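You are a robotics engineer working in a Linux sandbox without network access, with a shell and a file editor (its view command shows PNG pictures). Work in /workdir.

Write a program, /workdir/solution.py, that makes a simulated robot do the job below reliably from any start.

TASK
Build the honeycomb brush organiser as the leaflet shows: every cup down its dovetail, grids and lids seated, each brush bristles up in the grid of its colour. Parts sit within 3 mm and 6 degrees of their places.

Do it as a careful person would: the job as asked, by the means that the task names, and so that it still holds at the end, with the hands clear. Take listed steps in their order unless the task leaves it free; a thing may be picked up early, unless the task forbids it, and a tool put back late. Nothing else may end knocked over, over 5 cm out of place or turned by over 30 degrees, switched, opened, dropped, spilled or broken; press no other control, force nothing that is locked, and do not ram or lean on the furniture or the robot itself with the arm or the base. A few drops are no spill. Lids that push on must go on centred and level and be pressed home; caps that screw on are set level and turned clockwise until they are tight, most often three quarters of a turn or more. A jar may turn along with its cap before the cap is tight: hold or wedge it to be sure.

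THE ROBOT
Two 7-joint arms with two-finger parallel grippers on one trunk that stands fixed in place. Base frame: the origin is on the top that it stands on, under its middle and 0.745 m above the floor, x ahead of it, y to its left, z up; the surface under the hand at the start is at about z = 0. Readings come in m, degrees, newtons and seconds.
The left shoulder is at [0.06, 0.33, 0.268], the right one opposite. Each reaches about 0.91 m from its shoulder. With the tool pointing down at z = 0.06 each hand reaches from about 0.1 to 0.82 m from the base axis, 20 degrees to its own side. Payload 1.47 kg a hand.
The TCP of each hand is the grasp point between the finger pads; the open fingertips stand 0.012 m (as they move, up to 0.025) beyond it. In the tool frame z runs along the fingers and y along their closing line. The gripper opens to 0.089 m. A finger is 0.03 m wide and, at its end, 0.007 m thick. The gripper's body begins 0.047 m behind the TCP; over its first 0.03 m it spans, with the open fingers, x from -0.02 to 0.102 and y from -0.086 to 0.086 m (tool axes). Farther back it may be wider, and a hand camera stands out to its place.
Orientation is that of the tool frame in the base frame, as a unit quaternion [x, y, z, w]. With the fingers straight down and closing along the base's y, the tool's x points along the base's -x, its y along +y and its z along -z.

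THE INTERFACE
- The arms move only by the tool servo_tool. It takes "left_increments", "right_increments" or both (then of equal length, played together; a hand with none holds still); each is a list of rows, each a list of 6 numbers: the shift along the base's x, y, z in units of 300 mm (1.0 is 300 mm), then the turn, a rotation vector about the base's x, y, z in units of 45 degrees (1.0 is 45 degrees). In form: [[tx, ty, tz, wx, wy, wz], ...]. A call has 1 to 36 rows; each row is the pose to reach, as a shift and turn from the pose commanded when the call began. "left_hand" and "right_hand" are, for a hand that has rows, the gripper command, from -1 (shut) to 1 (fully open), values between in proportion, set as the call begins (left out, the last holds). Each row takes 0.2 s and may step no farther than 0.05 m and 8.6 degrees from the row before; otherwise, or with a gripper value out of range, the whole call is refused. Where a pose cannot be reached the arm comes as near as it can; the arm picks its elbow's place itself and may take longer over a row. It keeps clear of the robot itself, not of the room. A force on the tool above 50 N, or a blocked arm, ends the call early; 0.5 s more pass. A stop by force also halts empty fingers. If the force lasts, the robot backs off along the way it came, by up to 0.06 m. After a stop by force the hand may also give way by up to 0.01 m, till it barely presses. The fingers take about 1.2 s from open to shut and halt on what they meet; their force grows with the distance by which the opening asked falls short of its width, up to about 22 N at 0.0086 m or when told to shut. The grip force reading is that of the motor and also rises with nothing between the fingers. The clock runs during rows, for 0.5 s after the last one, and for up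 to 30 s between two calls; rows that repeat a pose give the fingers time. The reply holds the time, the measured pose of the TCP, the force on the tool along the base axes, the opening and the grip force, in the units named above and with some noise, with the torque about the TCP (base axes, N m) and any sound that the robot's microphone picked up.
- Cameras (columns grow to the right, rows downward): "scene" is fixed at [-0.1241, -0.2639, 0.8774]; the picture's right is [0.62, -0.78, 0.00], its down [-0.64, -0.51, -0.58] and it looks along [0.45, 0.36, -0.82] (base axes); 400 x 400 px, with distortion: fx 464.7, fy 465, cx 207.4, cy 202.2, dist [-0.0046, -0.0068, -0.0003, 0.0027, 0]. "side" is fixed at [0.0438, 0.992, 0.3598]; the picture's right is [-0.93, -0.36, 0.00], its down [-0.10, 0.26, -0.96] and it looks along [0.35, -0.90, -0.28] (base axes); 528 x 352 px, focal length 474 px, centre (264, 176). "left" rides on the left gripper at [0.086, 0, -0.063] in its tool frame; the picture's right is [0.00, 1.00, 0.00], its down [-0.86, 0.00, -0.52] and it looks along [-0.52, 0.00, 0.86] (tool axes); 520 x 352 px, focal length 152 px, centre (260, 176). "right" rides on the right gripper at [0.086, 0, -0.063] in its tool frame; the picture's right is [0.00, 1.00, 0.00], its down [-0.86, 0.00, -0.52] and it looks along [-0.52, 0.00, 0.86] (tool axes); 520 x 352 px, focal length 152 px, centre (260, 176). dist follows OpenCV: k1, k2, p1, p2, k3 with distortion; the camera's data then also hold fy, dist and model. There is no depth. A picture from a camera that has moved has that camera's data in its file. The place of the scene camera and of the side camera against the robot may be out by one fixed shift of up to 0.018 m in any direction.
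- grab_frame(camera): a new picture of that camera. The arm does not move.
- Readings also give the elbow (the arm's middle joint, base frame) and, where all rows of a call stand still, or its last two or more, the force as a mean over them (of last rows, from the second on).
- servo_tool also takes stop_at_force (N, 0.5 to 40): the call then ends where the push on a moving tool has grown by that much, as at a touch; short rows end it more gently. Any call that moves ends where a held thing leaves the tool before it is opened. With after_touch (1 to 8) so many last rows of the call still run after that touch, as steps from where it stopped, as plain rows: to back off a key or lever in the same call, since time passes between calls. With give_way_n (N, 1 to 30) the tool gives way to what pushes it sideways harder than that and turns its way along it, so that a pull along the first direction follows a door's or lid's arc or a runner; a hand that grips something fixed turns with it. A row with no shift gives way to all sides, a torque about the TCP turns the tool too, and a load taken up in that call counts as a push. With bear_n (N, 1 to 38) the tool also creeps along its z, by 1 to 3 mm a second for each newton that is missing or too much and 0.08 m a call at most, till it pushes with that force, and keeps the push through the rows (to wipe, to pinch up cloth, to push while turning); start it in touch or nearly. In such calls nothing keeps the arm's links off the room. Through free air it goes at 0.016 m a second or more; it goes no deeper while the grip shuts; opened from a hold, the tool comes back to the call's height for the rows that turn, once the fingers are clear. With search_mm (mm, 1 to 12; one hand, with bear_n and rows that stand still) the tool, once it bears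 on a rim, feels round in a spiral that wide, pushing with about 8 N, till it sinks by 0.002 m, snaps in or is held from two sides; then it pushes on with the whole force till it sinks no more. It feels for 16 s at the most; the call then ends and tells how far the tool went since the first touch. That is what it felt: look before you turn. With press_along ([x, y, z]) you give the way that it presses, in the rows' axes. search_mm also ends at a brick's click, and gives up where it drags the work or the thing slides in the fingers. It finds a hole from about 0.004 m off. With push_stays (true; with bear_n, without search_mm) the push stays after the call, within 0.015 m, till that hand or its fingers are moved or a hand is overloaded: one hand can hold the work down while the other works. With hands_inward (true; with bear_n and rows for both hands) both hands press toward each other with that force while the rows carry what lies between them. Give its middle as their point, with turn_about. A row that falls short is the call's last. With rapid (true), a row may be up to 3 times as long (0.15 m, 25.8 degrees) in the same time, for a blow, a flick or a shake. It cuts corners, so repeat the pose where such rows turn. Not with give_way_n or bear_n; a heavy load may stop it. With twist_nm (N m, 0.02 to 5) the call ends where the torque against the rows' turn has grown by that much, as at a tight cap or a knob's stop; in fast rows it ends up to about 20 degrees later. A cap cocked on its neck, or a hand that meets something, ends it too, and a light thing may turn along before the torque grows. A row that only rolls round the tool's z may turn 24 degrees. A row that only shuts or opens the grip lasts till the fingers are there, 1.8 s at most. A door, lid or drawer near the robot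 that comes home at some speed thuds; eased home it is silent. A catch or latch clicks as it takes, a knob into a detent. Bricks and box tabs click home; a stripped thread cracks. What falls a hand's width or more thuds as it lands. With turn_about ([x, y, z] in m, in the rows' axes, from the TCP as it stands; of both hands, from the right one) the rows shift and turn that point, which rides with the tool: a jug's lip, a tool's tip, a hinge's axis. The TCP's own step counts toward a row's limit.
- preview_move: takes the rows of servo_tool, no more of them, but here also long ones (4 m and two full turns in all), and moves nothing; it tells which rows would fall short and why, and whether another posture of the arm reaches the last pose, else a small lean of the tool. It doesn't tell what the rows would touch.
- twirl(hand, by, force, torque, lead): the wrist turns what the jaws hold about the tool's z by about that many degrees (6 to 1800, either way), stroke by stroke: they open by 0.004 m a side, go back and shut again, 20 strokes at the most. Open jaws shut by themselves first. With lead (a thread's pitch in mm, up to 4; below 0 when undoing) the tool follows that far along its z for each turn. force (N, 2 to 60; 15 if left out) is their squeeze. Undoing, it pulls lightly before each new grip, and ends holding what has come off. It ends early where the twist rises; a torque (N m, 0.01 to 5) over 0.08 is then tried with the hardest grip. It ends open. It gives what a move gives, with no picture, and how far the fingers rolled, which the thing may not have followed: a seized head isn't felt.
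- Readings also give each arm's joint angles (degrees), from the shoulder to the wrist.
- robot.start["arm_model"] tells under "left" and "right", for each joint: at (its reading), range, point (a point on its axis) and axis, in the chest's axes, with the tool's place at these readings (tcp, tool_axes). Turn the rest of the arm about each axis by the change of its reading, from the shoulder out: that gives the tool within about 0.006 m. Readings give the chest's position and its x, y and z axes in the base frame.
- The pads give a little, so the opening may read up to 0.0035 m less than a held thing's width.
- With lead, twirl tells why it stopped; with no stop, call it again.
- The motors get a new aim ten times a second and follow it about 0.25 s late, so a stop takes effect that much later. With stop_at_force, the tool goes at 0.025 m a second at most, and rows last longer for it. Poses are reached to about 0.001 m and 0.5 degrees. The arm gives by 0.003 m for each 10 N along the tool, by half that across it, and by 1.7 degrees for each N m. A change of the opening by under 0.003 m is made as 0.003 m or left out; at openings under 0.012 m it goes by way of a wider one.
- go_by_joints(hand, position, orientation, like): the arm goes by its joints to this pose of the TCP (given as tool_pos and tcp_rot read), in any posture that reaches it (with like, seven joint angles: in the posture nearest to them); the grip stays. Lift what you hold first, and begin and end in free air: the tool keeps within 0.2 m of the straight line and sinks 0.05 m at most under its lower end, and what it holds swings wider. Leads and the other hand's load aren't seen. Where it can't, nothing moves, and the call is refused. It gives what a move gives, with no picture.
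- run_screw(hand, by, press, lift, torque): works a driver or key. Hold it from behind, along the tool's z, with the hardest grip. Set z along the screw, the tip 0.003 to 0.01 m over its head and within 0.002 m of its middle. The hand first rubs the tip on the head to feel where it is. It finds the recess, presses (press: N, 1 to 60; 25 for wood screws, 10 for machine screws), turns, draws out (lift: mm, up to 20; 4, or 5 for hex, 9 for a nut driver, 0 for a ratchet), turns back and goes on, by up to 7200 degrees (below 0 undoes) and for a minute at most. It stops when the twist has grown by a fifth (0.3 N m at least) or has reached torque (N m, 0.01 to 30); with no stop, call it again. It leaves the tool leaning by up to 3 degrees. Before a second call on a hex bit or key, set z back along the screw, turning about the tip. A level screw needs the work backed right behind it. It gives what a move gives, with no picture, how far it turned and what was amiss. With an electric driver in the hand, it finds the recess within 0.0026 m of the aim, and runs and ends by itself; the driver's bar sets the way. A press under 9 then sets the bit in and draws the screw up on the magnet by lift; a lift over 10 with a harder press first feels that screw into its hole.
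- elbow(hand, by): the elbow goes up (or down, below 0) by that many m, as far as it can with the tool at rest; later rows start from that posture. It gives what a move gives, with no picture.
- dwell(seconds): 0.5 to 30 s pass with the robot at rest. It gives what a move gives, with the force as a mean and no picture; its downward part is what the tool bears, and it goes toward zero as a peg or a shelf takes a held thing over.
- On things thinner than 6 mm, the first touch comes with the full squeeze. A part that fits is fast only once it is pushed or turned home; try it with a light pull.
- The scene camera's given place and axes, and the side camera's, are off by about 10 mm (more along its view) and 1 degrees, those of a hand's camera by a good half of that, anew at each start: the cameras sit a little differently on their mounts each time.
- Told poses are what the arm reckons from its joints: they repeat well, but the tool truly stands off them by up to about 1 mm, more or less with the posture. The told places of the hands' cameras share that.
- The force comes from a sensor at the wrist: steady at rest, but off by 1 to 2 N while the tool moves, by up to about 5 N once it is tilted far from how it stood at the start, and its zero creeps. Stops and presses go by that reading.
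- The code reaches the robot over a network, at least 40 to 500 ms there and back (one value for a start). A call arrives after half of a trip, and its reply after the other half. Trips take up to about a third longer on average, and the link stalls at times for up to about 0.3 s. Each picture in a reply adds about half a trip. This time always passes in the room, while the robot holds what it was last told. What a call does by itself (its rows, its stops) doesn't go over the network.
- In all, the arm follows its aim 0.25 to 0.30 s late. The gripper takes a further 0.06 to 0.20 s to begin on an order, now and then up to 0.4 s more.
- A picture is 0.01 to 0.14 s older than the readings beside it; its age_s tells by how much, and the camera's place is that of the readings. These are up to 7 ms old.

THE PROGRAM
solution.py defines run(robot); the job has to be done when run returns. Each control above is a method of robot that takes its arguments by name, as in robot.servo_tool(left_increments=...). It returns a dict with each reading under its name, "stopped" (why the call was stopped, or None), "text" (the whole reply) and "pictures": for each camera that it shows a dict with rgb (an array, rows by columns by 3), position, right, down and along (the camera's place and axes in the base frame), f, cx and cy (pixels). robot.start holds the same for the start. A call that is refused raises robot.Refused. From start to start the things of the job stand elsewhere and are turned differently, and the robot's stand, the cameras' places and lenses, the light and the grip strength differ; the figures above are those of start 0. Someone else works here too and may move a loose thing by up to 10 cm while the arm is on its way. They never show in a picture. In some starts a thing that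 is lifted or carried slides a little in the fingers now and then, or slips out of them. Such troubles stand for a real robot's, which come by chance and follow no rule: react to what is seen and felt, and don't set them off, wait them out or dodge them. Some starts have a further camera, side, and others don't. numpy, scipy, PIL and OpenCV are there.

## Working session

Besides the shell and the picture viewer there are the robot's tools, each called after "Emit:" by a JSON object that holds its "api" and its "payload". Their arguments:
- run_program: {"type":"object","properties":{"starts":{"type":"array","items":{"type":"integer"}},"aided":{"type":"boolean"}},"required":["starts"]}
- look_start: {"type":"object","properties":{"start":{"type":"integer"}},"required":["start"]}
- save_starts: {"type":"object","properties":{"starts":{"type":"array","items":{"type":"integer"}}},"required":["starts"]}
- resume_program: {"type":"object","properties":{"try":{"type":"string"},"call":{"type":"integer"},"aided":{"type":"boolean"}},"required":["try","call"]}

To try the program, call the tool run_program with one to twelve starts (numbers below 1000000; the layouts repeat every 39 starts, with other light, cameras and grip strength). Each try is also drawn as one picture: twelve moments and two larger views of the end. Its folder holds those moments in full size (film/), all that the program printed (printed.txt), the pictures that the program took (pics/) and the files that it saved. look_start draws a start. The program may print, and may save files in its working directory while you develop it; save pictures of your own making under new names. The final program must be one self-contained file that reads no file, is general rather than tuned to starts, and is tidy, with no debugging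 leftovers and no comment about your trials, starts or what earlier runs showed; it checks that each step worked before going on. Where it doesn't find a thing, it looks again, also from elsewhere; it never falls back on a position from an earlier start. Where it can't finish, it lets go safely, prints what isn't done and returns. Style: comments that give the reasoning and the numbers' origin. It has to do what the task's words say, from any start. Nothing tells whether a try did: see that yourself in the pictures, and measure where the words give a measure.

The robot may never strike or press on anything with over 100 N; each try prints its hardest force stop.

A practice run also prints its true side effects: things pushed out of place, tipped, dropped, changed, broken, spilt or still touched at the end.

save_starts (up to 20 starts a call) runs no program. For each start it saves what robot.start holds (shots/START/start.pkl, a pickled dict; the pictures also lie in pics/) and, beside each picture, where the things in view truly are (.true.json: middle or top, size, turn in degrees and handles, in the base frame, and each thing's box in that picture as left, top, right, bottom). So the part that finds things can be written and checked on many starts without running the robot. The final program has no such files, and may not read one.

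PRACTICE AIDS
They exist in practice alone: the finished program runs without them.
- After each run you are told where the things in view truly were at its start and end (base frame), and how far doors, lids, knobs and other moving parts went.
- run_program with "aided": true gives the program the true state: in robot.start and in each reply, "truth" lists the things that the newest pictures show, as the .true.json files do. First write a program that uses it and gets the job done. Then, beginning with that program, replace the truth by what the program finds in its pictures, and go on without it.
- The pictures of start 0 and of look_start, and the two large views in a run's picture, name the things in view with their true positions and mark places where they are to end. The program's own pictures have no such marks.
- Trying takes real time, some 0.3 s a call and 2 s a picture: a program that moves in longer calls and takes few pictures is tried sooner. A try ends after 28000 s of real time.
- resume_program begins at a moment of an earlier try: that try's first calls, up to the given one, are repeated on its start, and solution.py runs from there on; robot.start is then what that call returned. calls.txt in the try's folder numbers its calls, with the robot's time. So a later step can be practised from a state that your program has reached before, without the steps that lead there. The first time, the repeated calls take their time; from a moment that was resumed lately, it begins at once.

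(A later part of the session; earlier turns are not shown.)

```bash
cd /workdir && cat tools/mc.py && cat tools/rec.py
```

```text
from lib import *
import time,re
# Monte Carlo: can a dropped part be brought to its slot?  mc.py seed count kinds
def fallen_pose(rng,kind):
    if kind in CUPS:
        r=rng.random()
        if r<.1: R=rotation((180,0,0))
        else: R=rotation((0,90,0))@rotation((0,0,rng.choice([60,120,180,240,300])))
    elif kind in COVERS:
        r=rng.random()
        R=np.eye(3) if r<.4 else rotation((0,141,0))@rotation((0,0,60*rng.integers(6))) if r<.9 else rotation((0,80,0))@rotation((0,0,60*rng.integers(6)))
    else: R=rotation((0,88.5,0))
    return rotation((0,0,rng.uniform(0,360)))@R
def drop(rng,J,th):
    W=J.world; sp=J.planner.space(th); S=W.stand.pose[:3,3]; lf=W.of_kind('leaflet')[0]
    def put(xy,R):
        P=pose((*xy,0),R)@shift(*-th.shape.middle); return lifted(P,-apply(P,th.shape.skin)[:,2].min())
    def free(P):
        sk=apply(P,th.shape.skin); c=apply(P,th.shape.middle)
        return sp.round_points(sk,.01)>.002 and not W_is_taken(sk) and .1<c[0]<.6 and np.hypot(*(sk-S).T[:2]).min()>.091 and np.hypot(c[0]-.06,abs(c[1])-.33)>.12
    def W_is_taken(p): return any(t.fills(p).any() for t in W.things if t is not th and t.kind!='rack') or (W.rack and (np.abs(apply(inverse(W.rack.pose),p)[:,:2])<np.abs(W.rack.shape.skin[:,:2]).max(0)).all(1).any())
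    while True:
        xy=(th.middle+(S-th.middle)*rng.random())[:2]+rng.normal(0,.06,2); R=fallen_pose(rng,th.kind)
        if not free(put(xy,R)): continue
        tag='free'
        if rng.random()<.7:
            d=unit(np.cross(R[:,2],UP)+1e-6)[:2]*rng.choice([-1,1])*.001
            for k in range(120):
                if not free(put(xy+d,R)): tag='touch'; break
                xy=xy+d
            if tag=='touch' and lf.fills(apply(put(xy+d*8,R),th.shape.skin)).any() and lies(pose(turn=R)):
                tag='leaflet'; a=bearing(lf.pose[:3,1])+rng.normal(0,5)+180*rng.integers(2); R=rotation((0,0,a-bearing(R[:,2])))@R
                for k in range(60):
                    if not free(put(xy,R)): xy=xy-(.001,0)
                while free(put(xy+(.001,0),R)): xy=xy+(.001,0)
                if not free(put(xy,R)): continue
        return put(xy,R),tag
def chain(J,th,slot):
    out=[]
    for k in range(5):
        way=J.planner.transfer([th],slot.targets(),J.busy)
        if way: return out+['in%s%.1f'%(way[2].arm.name[0],way[1].cost)],True
        way=J.way_to_rest(th,slot)
        push=not way and J.planner.shove(th)
        if push:
            th.pose=pose(push[1]*.9)@th.pose; out.append('shove%.0f'%bearing(push[1])); continue
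        if not way: return out+['NONE'],False
        th.pose=way[4].tool@inverse(way[1].tool); th.rested.append(th.pose); out.append('%s%.1f>t%.0f'%(way[2].arm.name[0],way[1].cost,tilt_of(th.pose)))
    return out+['LOOP'],False
CACHE={}
def case(seed,kinds):
    rng=np.random.default_rng(seed)
    d=rng.choice(['runs/022_start%d'%s for s in (9,22,16,32,33,21)]+['runs/021_start%d'%s for s in (5,11,14,36)])
    picks=[m for l in open(d+'/printed.txt') for m in [re.match(r'(\d+) PICK ([a-z ]+) \((\S+) (\S+) (\S+) .* to \((\S+) (\S+) (\S+) y\S+ t0\)',l)] if m and m[2] in kinds and float(m[8])>.011]
    m=picks[rng.integers(len(picks))]; J=job_at(d,int(m[1])+.6)
    if J.busy.held: J.world.things.remove(J.busy.held); J.busy.held=None
    if d not in CACHE:
        C,A,V,stand=resurvey(d); J.world.note_bare_table([v for v in V if v.t<80]); CACHE[d]=J.world.bare
    J.world.bare=CACHE[d]; J.world.missing=lambda k:0; J.busy=J.arms[0]
    slots=[s for s in J.slots() if s.kind==m[2] and s.base.thing and not s.thing]
    if not slots or not J.world.loose(m[2]): return None
    slot=min(slots,key=lambda s:np.linalg.norm(s.pose[:2,3]-[float(m[6]),float(m[7])]))
    th=min(J.world.loose(m[2]),key=lambda t:np.linalg.norm(t.pose[:2,3]-[float(m[3]),float(m[4])]))
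    th.pose,tag=drop(rng,J,th)
    return J,th,slot,tag,d
if __name__=='__main__':
    kinds={'c':CUPS,'l':COVERS,'b':BRUSHES}[sys.argv[3]]
    for seed in (map(int,sys.argv[1].split(',')) if ',' in sys.argv[1] else range(int(sys.argv[1]),int(sys.argv[1])+int(sys.argv[2]))):
        c=case(seed,kinds)
        if not c: continue
        J,th,slot,tag,d=c; s=show(th.pose); t0=time.process_time(); out,ok=chain(J,th,slot)
        print(seed,'ok' if ok else 'FAIL',d[-7:],th.kind,tag,s,' '.join(out),'cpu %.0f'%(time.process_time()-t0),flush=True)


# ---- development only: record every call ----
import pickle as _pk, time as _tm, traceback as _tb
_NAMES={'tall':'tall','medium':'medium','low':'low','lid':'lid','black brush grid':'black grid','purple brush grid':'purple grid','black eye':'black brush','purple cheek':'purple brush','stand':'stand'}
def _kind(t): return ([v for k,v in _NAMES.items() if k in t['name']]+[None])[0]
def _centre(kind,place): return apply(place,(.0031 if kind in CUPS else 0,0,SHAPES[kind].middle[2]))
class _Rec:
    def __init__(s,robot):
        s._r=robot; s.start=robot.start; s.Refused=robot.Refused; s.f=open('calls.pkl','wb'); s.n=0; s.t=0; s.truth=None; s.last={}; s.views=[]
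        _pk.dump(('start',{},dict(robot.start,pictures={c:dict(p) for c,p in robot.start['pictures'].items()})),s.f)
    def truly(s,thing):
        c=[t for t in s.truth or () if _kind(t)==thing.kind]
        if not c: return ''
        m=_centre(thing.kind,thing.pose); t=min(c,key=lambda t:np.linalg.norm(m-t['centre']))
        e=JOB.busy.tool[:3,:3].T@(np.array(t['centre'])-m)*1000
        return 'TRUE(%.1f %.1f %.1f t%d/%.1f)'%(*e,t['tilt'],tilt_of(thing.pose))
    def __getattr__(s,name):
        def call(**k):
            try: r=getattr(s._r,name)(**k)
            except s.Refused as e:
                _pk.dump((name,k,{'refused':str(e)}),s.f); s.f.flush(); print('   REFUSED',name,str(e)[:300]); raise
            s.n+=1; s.t=r.get('time',s.t); s.truth=r.get('truth',s.truth); extra={}
            if name=='grab_frame':
                a=[a for a in JOB.arms if a.name==k['camera']][0]
                extra['snap']=dict(held=a.held and a.held.kind,grasp=a.held and a.grasp.tool.copy(),taken=a.held and a.grasp.taken.copy(),err=a.camera_error.copy(),
                    things=[(t.kind,t.pose.copy(),bool(t.slot)) for t in JOB.world.things if t is not a.held and t.kind!='rack'])
                if s.truth: s.views=s.views[-3:]+[s.truth]
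            _pk.dump((name,k,dict(r,pictures={c:dict(p) for c,p in (r.get('pictures') or {}).items()},**extra)),s.f); s.f.flush()
            if r.get('stopped') and 'as much as was asked' not in r['stopped']: print('   STOP',s.n,name,r['stopped'][:200])
            for l in r.get('text','').split('\n'):
                if 'sound' in l or 'heard' in l or 'thud' in l: print('   SOUND',s.n,l[:200])
            return r
        return call
    def verdict(s):
        T={(t['name'],tuple(t['centre'])):t for tr in s.views for t in tr}.values()
        st=[t for t in T if _kind(t)=='stand']
        if not st or not JOB.world.stand: return
        P=like_turn(upright(np.array(st[-1]['centre'])*(1,1,0),st[-1]['yaw']),JOB.world.stand.pose); out=[]
        def nominal(slot): return P if slot.base is None else nominal(slot.base)@slot.offset
        for slot in JOB.slots():
            N=nominal(slot); m=_centre(slot.kind,N); c=[t for t in T if _kind(t)==slot.kind]
            if not c: out.append(slot.kind+'?'); continue
            t=min(c,key=lambda t:np.linalg.norm(m-t['centre'])); e=(t['centre']-m)*1000
            dy=0 if slot.kind in BRUSHES else wrap(t['yaw']-yaw_of(N)-180*(slot.kind in CUPS),slot.period)
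            out.append('%s %.1f,%.0f t%d y%.0f'%(''.join(w[0] for w in slot.kind.split()) if ' ' in slot.kind else slot.kind[:2],np.hypot(*e[:2]),e[2],t['tilt'],dy))
        print('VERDICT',' | '.join(out))
_run=run
def run(robot):
    t=_tm.time(); c=_tm.process_time(); rec=_Rec(robot)
    global DEV; DEV=rec
    try: _run(rec); rec.verdict()
    except SystemError: print('DEV ABORT')
    except Exception: print('CRASH',_tb.format_exc())
    finally: print('calls',rec.n,'sim',rec.t,'real',round(_tm.time()-t),'cpu',round(_tm.process_time()-c))
```

```bash
cd /workdir && (timeout 560 ./py tools/mc.py 2000 30 l > /tmp/mcl.txt 2>&1 & timeout 560 ./py tools/mc.py 3000 30 b > /tmp/mcb.txt 2>&1 ; wait; cat /tmp/mcl.txt /tmp/mcb.txt)
```

```text
2001 ok _start9 lid free (0.143 -0.061 0.024 y-77 t80) shove-90 l2.0>t50 inl0.5 cpu 17
2002 ok start14 lid free (0.183 -0.157 0.024 y13 t80) l2.0>t25 inl0.0 cpu 3
2003 ok start11 lid free (0.154 0.045 0.000 y6 t0) inl0.5 cpu 0
2004 FAIL start11 black grid free (0.467 0.022 0.025 y-151 t141) shove-60 shove-90 shove60 shove-90 shove-90 LOOP cpu 34
2005 ok start32 lid free (0.380 0.042 0.024 y70 t80) l2.0>t25 inl0.0 cpu 4
2006 ok start22 lid touch (0.264 0.147 0.000 y-14 t0) inl0.0 cpu 0
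2007 ok start32 lid free (0.246 0.130 0.000 y-141 t0) inl0.0 cpu 0
2008 ok _start5 lid free (0.346 0.010 0.000 y-83 t0) inl0.0 cpu 0
2009 ok start36 lid touch (0.352 0.189 0.000 y66 t0) inl0.5 cpu 1
2010 ok start11 lid touch (0.102 0.075 0.000 y-60 t0) inl0.5 cpu 0
2011 FAIL start11 purple grid free (0.406 0.040 0.025 y130 t141) NONE cpu 7
2012 ok start14 lid touch (0.260 -0.119 0.026 y20 t141) l2.0>t50 inl0.0 cpu 3
2013 ok start33 lid free (0.244 0.061 0.024 y29 t80) l2.0>t25 inl0.0 cpu 4
2014 ok start32 lid free (0.389 0.099 0.026 y119 t141) shove-120 shove180 shove150 l2.0>t50 inl0.0 cpu 28
2015 ok start11 black grid free (0.465 0.114 0.000 y47 t0) inl0.0 cpu 0
2016 FAIL start16 purple grid free (0.225 -0.008 0.025 y-90 t141) shove0 shove30 shove30 shove30 shove0 LOOP cpu 43
2017 FAIL start33 lid free (0.122 0.072 0.026 y98 t141) shove150 NONE cpu 16
2018 ok start32 lid free (0.249 -0.092 0.000 y66 t0) inl0.0 cpu 0
2019 ok start32 black grid touch (0.375 0.095 0.000 y155 t0) inl0.0 cpu 0
2020 ok _start9 lid touch (0.314 -0.060 0.000 y-43 t0) inl0.5 cpu 0
2021 ok start11 purple grid touch (0.308 0.111 0.024 y-33 t80) l2.0>t50 inl0.5 cpu 7
2022 ok start11 lid free (0.306 0.402 0.000 y-20 t0) inl0.0 cpu 0
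2023 FAIL start33 lid touch (0.127 0.064 0.026 y-86 t141) NONE cpu 8
2025 ok start33 lid free (0.207 -0.122 0.024 y-126 t80) l2.0>t25 inl0.0 cpu 3
2026 FAIL start14 lid free (0.280 -0.053 0.026 y35 t141) shove60 shove180 shove0 shove180 shove0 LOOP cpu 43
2027 FAIL _start5 lid touch (0.272 -0.099 0.026 y-13 t141) shove180 shove150 shove180 shove-150 shove-150 LOOP cpu 36
2028 FAIL start21 lid touch (0.258 0.001 0.026 y-1 t141) shove90 shove180 shove30 shove150 shove150 LOOP cpu 40
2029 FAIL start16 lid free (0.116 -0.189 0.026 y-30 t141) shove-120 shove-120 NONE cpu 34
3000 ok start11 black brush free (0.213 -0.154 0.005 y101 t88) inl1.5 cpu 0
3001 FAIL start32 black brush touch (0.400 0.062 0.005 y129 t88) NONE cpu 5
3002 ok start33 black brush free (0.298 -0.079 0.005 y114 t88) inr1.5 cpu 0
3003 FAIL start36 black brush leaflet (0.497 0.254 0.005 y-88 t88) NONE cpu 6
3004 ok start32 black brush free (0.375 -0.211 0.005 y93 t88) inl0.7 cpu 0
3005 ok start21 black brush touch (0.351 0.137 0.005 y-133 t88) inl1.5 cpu 0
3006 ok start22 purple brush free (0.247 0.008 0.005 y15 t88) inl1.5 cpu 0
3007 FAIL start36 black brush touch (0.352 0.231 0.005 y-37 t88) NONE cpu 4
3008 ok start11 purple brush free (0.423 0.071 0.005 y169 t88) inl1.5 cpu 0
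3009 ok start16 purple brush free (0.255 0.089 0.005 y42 t88) shove30 inl1.5 cpu 4
3010 ok start36 black brush free (0.209 0.138 0.005 y-21 t88) r1.5>t90 inl1.5 cpu 5
3011 FAIL start36 black brush touch (0.399 0.159 0.005 y175 t88) NONE cpu 5
3012 FAIL _start5 black brush touch (0.160 0.047 0.005 y23 t88) shove-120 l1.5>t90 l1.5>t90 l1.5>t90 r1.5>t90 LOOP cpu 29
3013 ok start14 black brush touch (0.369 -0.058 0.005 y-111 t88) shove180 shove180 inr0.7 cpu 13
3014 ok start16 purple brush free (0.148 -0.204 0.005 y66 t88) inl0.7 cpu 0
3015 ok start21 black brush free (0.457 0.089 0.005 y-148 t88) inl1.5 cpu 0
3016 ok _start5 purple brush free (0.422 -0.046 0.005 y-130 t88) inl1.5 cpu 0
3017 ok start16 black brush touch (0.586 -0.140 0.005 y168 t88) shove30 inl1.5 cpu 5
3018 ok start21 black brush touch (0.103 -0.023 0.005 y47 t88) inl1.5 cpu 0
3019 FAIL start14 black brush touch (0.435 -0.254 0.005 y97 t88) NONE cpu 5
3020 ok _start5 purple brush free (0.278 0.104 0.005 y-31 t88) inl1.5 cpu 0
3021 FAIL start21 purple brush touch (0.280 0.049 0.005 y-73 t88) NONE cpu 5
3022 FAIL start14 black brush free (0.227 -0.143 0.005 y132 t88) shove30 shove-90 shove-90 shove-150 shove-120 LOOP cpu 25
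3023 FAIL start32 black brush touch (0.307 0.100 0.005 y9 t88) shove0 NONE cpu 12
3024 ok start22 black brush free (0.309 -0.083 0.005 y-75 t88) inr0.7 cpu 0
3025 ok start36 purple brush touch (0.355 0.032 0.005 y-53 t88) inr0.7 cpu 0
3026 ok start16 purple brush leaflet (0.481 0.041 0.005 y-94 t88) inr0.7 cpu 0
3027 ok start32 black brush free (0.103 -0.098 0.005 y49 t88) inl0.7 cpu 0
3028 FAIL start22 black brush free (0.250 0.086 0.005 y-61 t88) shove-150 l1.5>t90 r1.5>t90 l1.5>t90 l1.5>t90 LOOP cpu 26
3029 ok start32 black brush free (0.409 -0.117 0.005 y88 t88) inl1.5 cpu 0
```

```bash
cd /workdir && cat src/f_world.py && cat src/e_finding.py
```

```text
# ----------------------------------------------------------------------------
# What is where.
# ----------------------------------------------------------------------------
DEBUG = False #DEV
def log(*a): print("%.0f" % getattr(globals().get("DEV"), "t", 0), *a) #DEV
def diff(a, b): return "d(%.1f %.1f %.1f|%.1f %.1f %.1f)" % (*((b[:3, 3] - a[:3, 3]) * 1000), *rotvec_of(b[:3, :3] @ a[:3, :3].T)) #DEV
def truly(thing): return DEV.truly(thing) if hasattr(globals().get("DEV"), "f") else "" #DEV
def show(a): return "(%.3f %.3f %.3f y%.0f t%.0f)" % (*a[:3, 3], yaw_of(a), tilt_of(a)) #DEV
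KIT = {"black brush": 3, "purple brush": 3, "tall": 2, "low": 2, "medium": 2, "purple grid": 1, "black grid": 1, "lid": 4}
SURE = 10       # votes: a rail or a mouth in full view earns about that much from one picture
TABLE = (0.08, -0.46), (0.6, 0.82)      # the part of the table that the hands can work on


class Thing:
    def __init__(self, kind, place, shape=None):
        self.kind, self.pose, self.shape = kind, place, shape or SHAPES[kind]
        self.votes = np.zeros((2, 6))   # of a cup: for either end as its mouth, and each side as its rail's
        self.rested = []                # the poses in which it has been put down
        self.slot = None                # once it is built in

    @property
    def middle(self):
        return apply(self.pose, self.shape.middle)

    def fills(self, points):
        """Which points lie in the room that it takes up."""
        x, y, z = apply(inverse(self.pose), points).T
        if self.kind == "leaflet":
            return (x > -0.005) & (np.abs(y) < 0.22)
        radius = 0.012 if self.kind in BRUSHES else 0.032
        return (np.hypot(x, y) < radius) & (z > -0.003) & (z < 2 * self.shape.middle[2] + 0.002)

    @property
    def skin(self):
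        return apply(self.pose, self.shape.skin)

    @property
    def in_doubt(self):
        return self.kind in CUPS and self.votes.flat[1:].max() > -SURE

    def weigh(self, views, others):
        """Add what the views say about a cup's mouth and rail, and give it the likeliest of its twelve poses."""
        ends = either_end(self.kind, self.pose)
        for view in views:
            self.votes += [rail_votes(self.kind, end, view, others) + mouth_vote(self.kind, end, view, others) for end in ends]
        end, side = divmod(self.votes.argmax(), 6)
        self.pose = ends[end] @ spin(z=60 * side)
        # No pose is ever ruled out by more than a few good pictures can make up for.
        votes = np.maximum(self.votes - self.votes.max(), -3 * SURE)
        self.votes = np.array([np.roll(votes[end], -side), np.roll(votes[1 - end], side)])


class World:
    def __init__(self):
        self.things = []
        self.stand = self.rack = None
        self.bare = np.zeros((0, 3))    # points of the table that neither a board nor the cloth covers

    def add(self, kind, place, shape=None):
        self.things.append(Thing(kind, place, shape))
        return self.things[-1]

    def of_kind(self, *kinds):
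        return [thing for thing in self.things if thing.kind in kinds]

    def loose(self, *kinds):
        return [thing for thing in self.of_kind(*(kinds or KIT)) if not thing.slot]

    def built(self):
        return [thing for thing in self.things if thing.slot]

    def bodies(self, *but):
        return [(thing.shape, thing.pose) for thing in self.things if thing not in but]

    def missing(self, kind):
        return KIT[kind] - len(self.of_kind(kind))

    def is_taken(self, points):
        return np.any([thing.fills(points) for thing in self.things if thing.kind != "rack"], axis=0)

    def seek(self, views, may_lie, low=TABLE[0], high=TABLE[1]):
        """Look in the views for all parts that are missing: first standing, then, for the kinds in may_lie, fallen."""
        known, fits = list(self.things), {kind: [] for kind in KIT}
        # A weak fit is taken only once no fallen part explains the pictures better.
        for (fallen, enough), kind in itertools.product(((False, FOUND), (True, PLAUSIBLE + 0.02)), KIT):
            guess = brush_guesses if kind in BRUSHES else guesses
            if self.missing(kind) and (kind in may_lie or not fallen):
                fits[kind] += [best_fit(kind, place, views, self.bodies())
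                               for place in guess(kind, fallen, views, low, high, self.is_taken, 3 + 2 * self.missing(kind))]
            if DEBUG: print(kind,fallen,' | '.join('%.2f %.2f %d'%(f.support,f.likeness,f.seen) for f in fits[kind])) #DEV
            for fit in sorted(fits[kind], key=lambda fit: -fit.support * np.sqrt(fit.likeness)):
                middle = apply(fit.pose, SHAPES[kind].middle)
                if (self.missing(kind) and fit.support > enough - 0.08 * (kind in BRUSHES) and fit.likeness > 0.45
                        and fit.seen > 25 and not self.is_taken(middle[None])[0]):
                    self.add(kind, fit.pose)
            self.place_rack()
        # Now that it is known what hides what, fit them once more.
        for thing in self.of_kind(*KIT):
            if thing not in known:
                near, others = nearest(views, thing.middle, 6), self.bodies(thing)
                thing.pose = refine(fitting_shape(thing.kind), thing.pose, near, others, spans=NARROW).pose
                if thing.kind in CUPS:
                    thing.weigh(near, others)

    def review(self, views):
        """Forget the loose parts that the views should show but do not."""
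        for thing in self.loose():
            near = nearest(views, thing.middle, 4, 0.33)
            fit = refine(fitting_shape(thing.kind), thing.pose, near, self.bodies(thing), spans=NARROW)
            if fit.seen > 40 and fit.support < REFUTED:
                self.things.remove(thing)

    def track_stand(self, views, search_round=False):
        """Follow the stand and all that is built on it. Tells whether the views bear it out.

        Cups swivel in their dovetails by up to 7 degrees, so the hub alone counts where enough of it shows.
        """
        built, stand = self.built(), self.stand
        whole = Compound([(thing.shape, inverse(stand.pose) @ thing.pose) for thing in built])

        def move_to(place):
            change = (like_turn(place, stand.pose) if len(built) == 1 else place) @ inverse(stand.pose)
            for thing in built:
                thing.pose = change @ thing.pose

        if search_round:
            fit = find_moved(whole, stand.pose, views, self.bodies(*built))
            if not fit:
                return False
            move_to(fit.pose)
        hub = refine(STAND, stand.pose, views, self.bodies(stand), (2, 2, 0.01, 0.01, 0.01, 2))
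        log("hub %.2f %d" % (hub.support, hub.seen), diff(stand.pose, hub.pose)) #DEV
        if hub.seen > 50 and hub.support > FOUND:
            move_to(hub.pose)
            return True
        fit = refine(whole, stand.pose, views, self.bodies(*built), (2, 2, 0.01, 0.01, 0.01, 0.01))
        log("whole %.2f %d" % (fit.support, fit.seen), diff(stand.pose, fit.pose)) #DEV
        if fit.seen < 40:       # too little of it shows to tell
            return True
        if fit.support > PLAUSIBLE and gap_between(fit.pose, stand.pose)[0] > 0.0015:    # more than the cups' play explains
            move_to(fit.pose)
        return fit.support > REFUTED

    def note_bare_table(self, views):
        places = lattice((*TABLE[0], 0), (*TABLE[1], 0), 0.01)
        self.bare = places[colour_share(views, places[:, None], "white") > 0.7]

    def free_spots(self, *but):
        """Spots of bare table, 40 mm all round and in easy reach, those with the most room for the hand first."""
        counts = spatial.cKDTree(self.bare).query_ball_point(self.bare, 0.04, return_length=True)
        x, y, _ = self.bare.T
        spots = self.bare[(counts >= 0.9 * np.pi * 4 ** 2) & (np.abs(x - 0.33) < 0.15) & (np.hypot(x - 0.06, np.abs(y) - 0.33) > 0.25)]
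        cloud = np.vstack([thing.skin for thing in self.things if thing not in but])
        room = spatial.cKDTree(cloud[:, :2]).query(spots[:, :2])[0]
        scores = (room > 0.055) * (np.minimum(room, 0.09) + 0.15 - 0.15 * np.linalg.norm(spots - self.stand.pose[:3, 3], axis=1))
        return spots[peaks(scores, spots, 0.06, 6)]

    def place_rack(self):
        """The rack is a block that stands 20 mm out round the brushes' feet."""
        feet = [thing.pose[:2, 3] for thing in self.of_kind(*BRUSHES) if thing.slot is None and tilt_of(thing.pose) < 10]
        if len(feet) >= 5:
            middle, size, yaw = cv2.minAreaRect(np.float32(feet))
            x, y = np.array(size) / 2 + 0.021
            self.rack = self.rack or self.add("rack", None, SHAPES["lid"])
            self.rack.pose = upright((*middle, 0), yaw)
            self.rack.shape = prism_shape(rectangle(-x, x, -y, y), 0, RACK_TOP, 0.005)


# ----------------------------------------------------------------------------
# Finding the stand, and on it the true place of a hand's camera.
# ----------------------------------------------------------------------------
STAND = SHAPES["stand"]
HUB_MARKS = STAND.marks[STAND.marks[:, 2] > HUB_TOP - 1e-4]
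SIXTH_TURNS = [rotation((0, 0, yaw)) for yaw in range(0, 60, 10)]
# The support of a true fit lies between 0.45 and 0.9. That of a false one is about 0.25, and up to 0.5 as a search's best.
REFUTED, PLAUSIBLE, FOUND = 0.35, 0.4, 0.55


def like_turn(place, model, period=60):
    """Of a symmetric thing's equal poses, the one turned most like the model."""
    turn = bearing(place[:3, :3].T @ model[:3, 0])
    return place @ spin(z=turn - wrap(turn, period))


def find_stand(views, middle, radius, others=(), slack=(8, 8, 8, 1, 1, 8)):
    """The stand within radius of middle, or None. By default it may seem sunk or aslant, as it
    does to a camera that is not yet calibrated."""
    places = lattice((-radius, -radius, 0), (radius, radius, 0), 0.0025) + (*middle[:2], 0)
    scores, turns = search(lambda view, turn: HUB_MARKS, SIXTH_TURNS, places, views, 1.0)
    fits = [refine(STAND, pose(places[k], SIXTH_TURNS[turns[k]]), views, others, slack, WIDE + NARROW)
            for k in peaks(scores, places, 0.015, 2 + int(radius / 0.02))]
    return max((fit for fit in fits if fit.support > FOUND and fit.seen > 30), key=lambda fit: fit.support, default=None)


def find_moved(shape, place, views, others):
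    """The stand with what is built on it, within 0.12 m and 60 degrees of place; or None."""
    places = lattice((-0.12, -0.12, 0), (0.12, 0.12, 0), 0.003) + place[:3, 3]
    turns = [rotation((0, 0, yaw)) @ place[:3, :3] for yaw in range(-60, 61, 5)]
    marks = shape.edges(UP)
    marks = marks[(marks[:, 2] > 0.05) & (np.abs(marks[:, 5]) < 0.1) & ~shape.hides(UP, marks[:, :3])]     # the rims
    scores, best = search(lambda view, turn: marks[::len(marks) // 200 + 1], turns, places, views, 1.0)
    fits = [refine(shape, pose(places[k], turns[best[k]]), views, others, ON_TABLE) for k in peaks(scores, places, 0.015, 6)]
    return max((fit for fit in fits if fit.support > FOUND - 0.1), key=lambda fit: fit.support, default=None)


def calibrate(arm, sightings, stand, stand_slack):
    """Find how the camera sits on its mount from (view, the stand's pose by that view alone).

    Gives the fit of the stand, which may shift and turn on the table by about stand_slack.
    """
    slack = np.array([6, 6, 12, 0.7, 0.7, 0.7, stand_slack, stand_slack, stand_slack])   # the mounts' stated scatter
    corners = np.array([(*corner, z) for corner in hexagon(FLAT)[::2] for z in (PLATE_TOP, HUB_TOP)])
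    seen = [apply(inverse(view.camera) @ like_turn(place, stand), corners) for view, place in sightings]
    views = [view for view, _ in sightings]

    def moved(x):
        return stand @ nudge((x[6], x[7], 0, 0, 0, x[8]))

    def misfit(x):
        gaps = [apply(view.told @ nudge(x), points) - apply(moved(x), corners) for view, points in zip(views, seen)]
        return np.concatenate([np.ravel(gaps) / 0.002, x / slack])

    # First make the single sightings agree, which brings the edges within reach; then fit the edges.
    rough = optimize.least_squares(misfit, np.zeros(9), loss="soft_l1").x
    for spans in (WIDE, NARROW):
        arm.camera_error = nudge(rough)
        terms = [(view, view.visible_edges(STAND, moved(rough)),
                  lambda x, told=view.told: inverse(told @ nudge(rough + x)) @ moved(rough + x)) for view in views]
        rough = rough + adjust(terms, slack, spans)
    arm.camera_error = nudge(rough)
    return judge(STAND, moved(rough), views)


# ----------------------------------------------------------------------------
# Finding the other things.
# ----------------------------------------------------------------------------
def nearest(views, point, most, within=0.42):
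    """The views that have point in the picture from close by."""
    ranked = sorted(views, key=lambda view: -view.nearness(point))
    return [view for view in ranked if np.linalg.norm(view.camera[:3, 3] - point) < within
            and view.colour_votes(point, "white")][:most]


def find_leaflet(views):
    """The leaflet leans back by 30 degrees on an easel, somewhere along the back of the table."""
    shape, places = SHAPES["leaflet"], lattice((0.42, 0.0, 0), (0.6, 0.44, 0), 0.004)
    turns = [rotation((0, 0, yaw)) @ rotation((0, 30, 0)) for yaw in range(-14, 15, 2)]
    scores, best = search(lambda view, turn: shape.marks[::2], turns, places, views)
    k = scores.argmax()
    fit = refine(shape, pose(places[k], turns[best[k]]), views, slack=(3, 3, 1, 0.3, 0.5, 1), pivot=np.eye(4))
    return fit if fit.support > 0.35 else None      # its thin lines bear less than a body's edges


def attitudes(tilts, step, rolls):
    """Turns that tilt a thing's axis by each of tilts, toward all sides, step degrees apart."""
    return [rotation((0, 0, side)) @ rotation((0, tilt, 0)) @ rotation((0, 0, roll)) for tilt in tilts
            for side in np.linspace(0, 360, max(1, round(360 * np.sin(np.radians(tilt)) / step)), endpoint=False)
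            for roll in rolls]


def ways_to_rest(kind, fallen):
    """How a cup or cover may lie: the height of a point on its axis, the heights above the table at
    which that point may be, the part's turns, and colours that have to show near that point."""
    paint = SHAPES[kind].paint
    standing = attitudes((0, 14), 14, range(0, 60, 10))     # one foot on the board's edge tilts a part
    if kind in CUPS:
        height = CUP_HEIGHT[kind]
        if fallen:
            ball = UP * height / 2 + 0.015 * np.vstack([np.eye(3), -np.eye(3)])
            turns = attitudes((30, 45, 60, 75, 90), 10, (0, 30))
            return height / 2, np.arange(0.026, 0.058, 0.004), turns, {COLOUR[kind]: ball}
        return height, height + np.array([0.001, BOARD_TOP - 0.001, PLATE_TOP]), standing, paint
    if fallen:
        turns = attitudes((0, 15, 30, 50, 70, 90), 16, range(0, 60, 15))
        return LID_TOP, np.arange(0.012, 0.125, 0.004), turns, {"warm": [UP * 0.019], COLOUR[kind]: 0.4 * paint[COLOUR[kind]]}
    return LID_TOP, np.arange(0.012, 0.025, 0.004), standing, paint


def colour_share(views, points, colour):
    """How much of points (places by points by 3) has the colour, over the views that show them."""
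    agree, total = 0.0, 0.05
    for view in views:
        votes, near = view.colour_votes(points, colour), view.nearness(points[:, 0])
        agree, total = agree + (votes > 0).mean(axis=1) * near, total + (votes != 0).mean(axis=1) * near
    return agree / total


def likeness(kind, place, views, others):
    """How well the worst of a part's colours shows where it should; 1 if none of it is in sight."""
    shares = []
    for colour, points in SHAPES[kind].paint.items():
        points = apply(place, points)
        votes = np.concatenate([view.colour_votes(points, colour)[view.shows(points, others)] for view in views])
        shares.append(((votes > 0).sum() + 0.5) / ((votes != 0).sum() + 0.5))
    return min(shares)


def fitting_shape(kind):
    """Loose cups are fitted without their rail, whose side is judged afterwards."""
    return PLAIN_CUPS.get(kind, SHAPES[kind])


def guesses(kind, fallen, views, low, high, is_taken, most):
    """Rough poses at which the pictures suggest a cup or cover of this kind, the likeliest first."""
    shape, (anchor, heights, turns, paint) = fitting_shape(kind), ways_to_rest(kind, fallen)
    step = 0.004 if fallen and kind in CUPS else 0.003
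    cells = {}
    for height in heights:
        places = lattice((*low, height), (*high, height), step)
        for colour, points in paint.items():
            places = places[colour_share(views, places[:, None] + points - UP * anchor, colour) > 0.45]
        for place in places[~is_taken(places)]:
            cells.setdefault(tuple(place // 0.07), []).append(place)
    found = []
    # Which edges are in sight, and where an outline runs, is worked out once for each cell of places.
    for places in map(np.array, cells.values()):
        middle = places.mean(axis=0)

        def marks_for(view, turn):
            eye = turn.T @ (view.camera[:3, 3] - middle) + UP * anchor
            marks = shape.edges(eye)
            marks = marks[np.abs(marks[:, 2] - anchor) < (0.03 if kind in CUPS and not fallen else 0.07)]
            return marks[~shape.hides(eye, marks[:, :3])] - (0, 0, anchor, 0, 0, 0, 0)

        scores, best = search(marks_for, turns, places, nearest(views, middle, 4))
        found += [(scores[k], *places[k], best[k]) for k in peaks(scores, places, 0.012, 3)]
    found = np.array(found).reshape(-1, 5)
    return [pose(found[k, 1:4], turns[int(found[k, 4])]) @ shift(z=-anchor)
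            for k in peaks(found[:, 0], found[:, 1:4], 0.012, most)]


def brush_guesses(kind, fallen, views, low, high, is_taken, most):
    """The same for a brush: a straight rod of the handle's colour that runs into a ferrule."""
    anchor, colour = 0.085, COLOUR[kind]
    axes = np.array([turn[:, 2] for turn in attitudes(range(0, 101, 5) if fallen else [0], 5, [0])])
    found = [np.zeros((0, 7))]
    for height in np.arange(0.005, 0.13, 0.003) if fallen else [anchor + BOARD_TOP]:
        places = lattice((*low, height), (*high, height), 0.003 if fallen else 0.002)
        places = places[colour_share(views, places[:, None], colour) > (0.6 if fallen else 0.4)]
        places = places[~is_taken(places)]
        above_table = axes[np.minimum(height - axes[:, 2] * anchor, height + axes[:, 2] * 0.07) > -0.002]
        for some in np.array_split(places, len(places) * len(above_table) // 30000 + 1):
            rods = np.hstack([np.repeat(some, len(above_table), axis=0), np.tile(above_table, (len(some), 1))])
            for along, shade in ((-0.02, colour), (0.018, colour), (np.mean(FERRULE) - anchor, "warm")):
                rods = rods[colour_share(views, (rods[:, :3] + along * rods[:, 3:])[:, None], shade) > 0.4]
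            score, total = np.zeros(len(rods)), np.full(len(rods), 2.0)
            for view in views if len(rods) else ():
                aside = np.cross(rods[:, 3:], rods[:, :3] - view.camera[:3, 3])
                aside *= HANDLE / np.linalg.norm(aside, axis=1, keepdims=True)
                marks = np.stack([np.column_stack([along * rods[:, 3:] + side * aside, rods[:, 3:], np.ones(len(rods))])
                                  for along in np.linspace(-0.03, 0.05, 8) for side in (-1, 1)], axis=1)
                agreement, weight = sweep(view, marks, rods[:, :3], 1.0)
                score, total = score + agreement * view.nearness(rods[:, :3]), total + weight * view.nearness(rods[:, :3])
            found.append(np.column_stack([score / total, rods]))
    found = np.vstack(found)
    return [pose(found[k, 1:4], turn_onto(UP, found[k, 4:])) @ shift(z=-anchor)
            for k in peaks(found[:, 0], found[:, 1:4], 0.012, most)]


def either_end(kind, place):
    """A cup's pose, and that of one that takes up the same room with foot and mouth exchanged."""
    return place, place @ shift(z=CUP_HEIGHT[kind]) @ spin(x=180)


def look_alikes(kind, place):
    """Poses that a rough search cannot tell from place."""
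    if kind in CUPS:
        return [end @ spin(z=roll) for end in either_end(kind, place) for roll in range(0, 60, 15 if lies(place) else 60)]
    return [place, place @ spin(z=60)] if "grid" in kind else [place]


def best_fit(kind, place, views, others):
    """The best of the look-alikes; a toppled cup more likely leans mouth up, which settles a near tie."""
    shape = fitting_shape(kind)
    views = nearest(views, apply(place, shape.middle), 6)
    fits = [refine(shape, alike, views, others) for alike in look_alikes(kind, place)]
    fit = max(fits, key=lambda fit: fit.support + 0.02 * fit.pose[2, 2])
    fit = refine(shape, fit.pose, views, others, spans=NARROW)
    fit.likeness = likeness(kind, fit.pose, views, others) if views else 0
    return fit


def rail_votes(kind, place, view, others):
    """For each of a cup's six sides, how much the picture speaks for the rail being there.

    Edges that a rail would show count for it where they are found, and against it where not.
    """
    votes = []
    for side in range(0, 360, 60):
        trial = place @ spin(z=side)
        fit = judge(RAIL_ALONE, trial, [view], [(PLAIN_CUPS[kind], place), *others])
        votes.append((fit.support - REFUTED) * fit.seen)
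    return np.array(votes)


def mouth_vote(kind, place, view, others):
    """The same for the cup's mouth being where its pose says. A mouth has 0.2 to 0.75 of its rim's
    brightness, while a foot is as bright in its middle as at its edge."""
    rings = np.vstack([polygon(MOUTH / 2, 6), polygon((MOUTH + FLAT) / 2, 6)])
    points = apply(place, [(*point, CUP_HEIGHT[kind] + 0.0005) for point in rings])
    shown, tones = view.shows(points, others).reshape(2, 6), view.tones_at(points).mean(axis=1).reshape(2, 6)
    if shown.sum(axis=1).min() < 4 or angle_between(view.camera[:3, 3] - points[0], place[:3, 2]) > 72:
        return 0.0
    middle, rim = (np.median(ring[seen]) ** 2 for ring, seen in zip(tones, shown))
    return np.clip(50 * (0.77 - middle / rim), -12, 12) * np.sqrt(view.nearness(points[0]))


# ----------------------------------------------------------------------------
# A part in the fingers: it can shift along the pads and pivot between them.
# ----------------------------------------------------------------------------
def knocked_poses(shape, view, expected, pads):
    """Rough poses of a held part that a knock has pushed up the fingers or turned right round between them."""
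    anchor, grip = pads[:3, 3], expected @ pads
    places = apply(grip, lattice((-0.02, 0, -0.035), (0.02, 0, 0.02), 0.0015))
    turns = [(grip @ spin(y=pivot) @ inverse(pads))[:3, :3] for pivot in range(-110, 111, 4)]

    def marks_for(view, turn):
        eye = turn.T @ (view.camera[:3, 3] - grip[:3, 3]) + anchor
        marks = shape.edges(eye)
        return marks[~shape.hides(eye, marks[:, :3])] - (*anchor, 0, 0, 0, 0)

    scores, best = search(marks_for, turns, places, [view], 1.0)
    return [pose(places[k], turns[best[k]]) @ shift(*-anchor) for k in peaks(scores, places, 0.004, 12)]


def fit_held(shape, view, tool, roll):
    """Fit a cup or cover that was taken with the tool at this pose in its frame. Tells also whether it has slid.

    A knob lets its cover turn by roll degrees or so.
    """
    expected, pads = view.tool @ inverse(tool), tool @ shift(z=0.015)

    def best_of(starts):
        fits = [refine(shape, start, [view], (), (2, 0.7, 2, 0.7, 5, roll), WIDE + NARROW, pads) for start in starts]
        return max(fits, key=lambda fit: fit.support * min(fit.seen, 30), default=Fit(expected, 0, 0))

    fit = refine(shape, expected, [view], (), (1.7, 0.7, 0.7, 0.7, 1.5, roll), WIDE, pads)
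    slid = best_of(lifted(expected @ pads @ nudge((along, 0, 0, 0, pivot, 0)) @ inverse(pads), -drop)     # by its weight
                   for along, drop, pivot in itertools.product((-5, 0, 5), (0, 0.005, 0.01, 0.015), (-12, 0, 12)))
    log("  free", "%.2f > %.2f %d" % (fit.support, slid.support, slid.seen), diff(inverse(view.tool) @ expected @ pads, inverse(view.tool) @ slid.pose @ pads)) #DEV
    if max(fit.support, slid.support) < FOUND - 0.1:
        knocked = best_of(knocked_poses(shape, view, expected, pads))
        log("  wide", "%.2f %d" % (knocked.support, knocked.seen), diff(inverse(view.tool) @ expected @ pads, inverse(view.tool) @ knocked.pose @ pads)) #DEV
        slid = knocked if knocked.support > FOUND and knocked.seen > 30 else slid   # among so many, only a good fit counts
    return (slid, True) if slid.support > max(fit.support + 0.1, PLAUSIBLE) else (fit, False)


def tones_along(view, place, heights, aside=0.0):
    """The picture's tones at these heights of a rod, or that far beside it."""
    across = unit(np.cross(place[:3, 2], view.camera[:3, 3] - place[:3, 3]))
    return view.tones_at(apply(place, np.outer(heights, UP)) + aside * across)


def ferrule_shift(view, place):
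    """By how much a held brush's ferrule begins higher than its pose says: where the colour turns warm."""
    heights = FERRULE[0] + np.arange(-0.035, 0.015, 0.00025)
    red, _, blue = sum(tones_along(view, place, heights, aside) for aside in (-0.0025, 0, 0.0025)).T
    seen = heights[20 + np.convolve((red - blue) / (red + blue), np.repeat([1, -1], 20), "valid").argmax()]
    eye = apply(inverse(place), view.camera[:3, 3])
    return seen + (eye[2] - seen) * HANDLE / np.hypot(*eye[:2]) - FERRULE[0]    # that edge is on the rod's near side


def tip_shift(view, place):
    """The same for the handle's end; or None if it does not stand out from all that is round it."""
    heights = np.arange(0.08, -0.05, -0.00025)
    tones = [tones_along(view, place, heights, aside) for aside in (0, -0.0065, 0.0065)]
    core, left, right = np.linalg.norm(tones - np.median(tones[0][heights > 0.05], axis=0), axis=2)
    # Against the handle's own tone, its shading stays under 30, a grid of its colour under 65, the table near 120.
    first = np.argmax((core > 32) & (heights < 0.05))
    contrast = core[first:first + 20].max()
    if not first or contrast < 65:
        return None
    end = first - 8 + np.argmax(core[first - 8:] > contrast / 2)
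    if min(np.median(side[end - 32:end]) for side in (left, right)) < 65:
        return None
    return heights[end] + 0.0005    # a rounded end, seen aslant, looks half a millimetre longer


def fit_held_brush(shape, view, tool):
    """A held brush slides and pivots in a plane with the camera, where its outline shows neither.
    The ferrule's edge tells the one and the tip the other. Gives the pose and tip_shift."""
    pivot = pose(UP * 0.122, tool[:3, :3])
    place = refine(shape, view.tool @ inverse(tool), [view], (), (0.01, 1, 0.01, 1, 0.01, 1), WIDE, pivot).pose
    slide = ferrule_shift(view, place)
    if abs(slide) > 0.002:      # below that, the height at which it was taken is the surer
        place = place @ shift(z=slide)
    tip, eye = tip_shift(view, place), view.camera[:3, 3]
    log("  brush slide %.1f tip" % (slide * 1000), tip and round(tip * 1000, 1)) #DEV
    if tip is not None:
        sight = unit(apply(place, UP * tip) - eye)
        place = max((place @ pivot @ spin(y=angle) @ inverse(pivot) for angle in np.arange(-25, 25, 0.1)),
                    key=lambda turned_so: unit(turned_so[:3, 3] - eye) @ sight)
    return place, tip
```

```bash
cd /workdir && ls runs | tr '\n' ' ' && echo && for d in runs/*_start*; do n=$(grep -c "slipped" $d/printed.txt 2>/dev/null); if [ "$n" != 0 ]; then echo "$d $n: $(grep -B400 'slipped' $d/printed.txt | awk '/PICK/{p=$3" "$4} /slipped/{printf "%s; ", p}')"; fi; done
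```

```text
003_start0 004_start2 005_start2 006_start0 006_start22 006_start4 006_start9 007_start9 008_start9 009_start9 010_start9 011_start2 012_start1 012_start3 013_start0 013_start1 013_start3 013_start5 014_start5 015_start5 016_start5 017_start0 017_start3 017_start5 017_start6 018_start6 019_start0 019_start11 019_start12 019_start2 019_start4 019_start5 019_start7 019_start9 020_start0 020_start11 020_start2 020_start4 020_start5 020_start9 021_start11 021_start14 021_start22 021_start25 021_start36 021_start4 021_start5 021_start9 022_start16 022_start21 022_start22 022_start25 022_start32 022_start33 022_start4 022_start9 
runs/017_start0 1: tall (0.230; 
runs/020_start2 1: lid (0.311; 
runs/020_start9 1: low (0.382; 
runs/021_start22 1: low (0.430; 
runs/021_start25 2: tall (0.222; low (0.322; 
runs/021_start4 1: medium (0.407; 
runs/021_start9 1: low (0.381; 
runs/022_start16 2: low (0.240; black grid; 
runs/022_start25 2: tall (0.222; tall (0.426; 
runs/022_start32 1: medium (0.277; 
runs/022_start4 2: tall (0.401; medium (0.407; 
```

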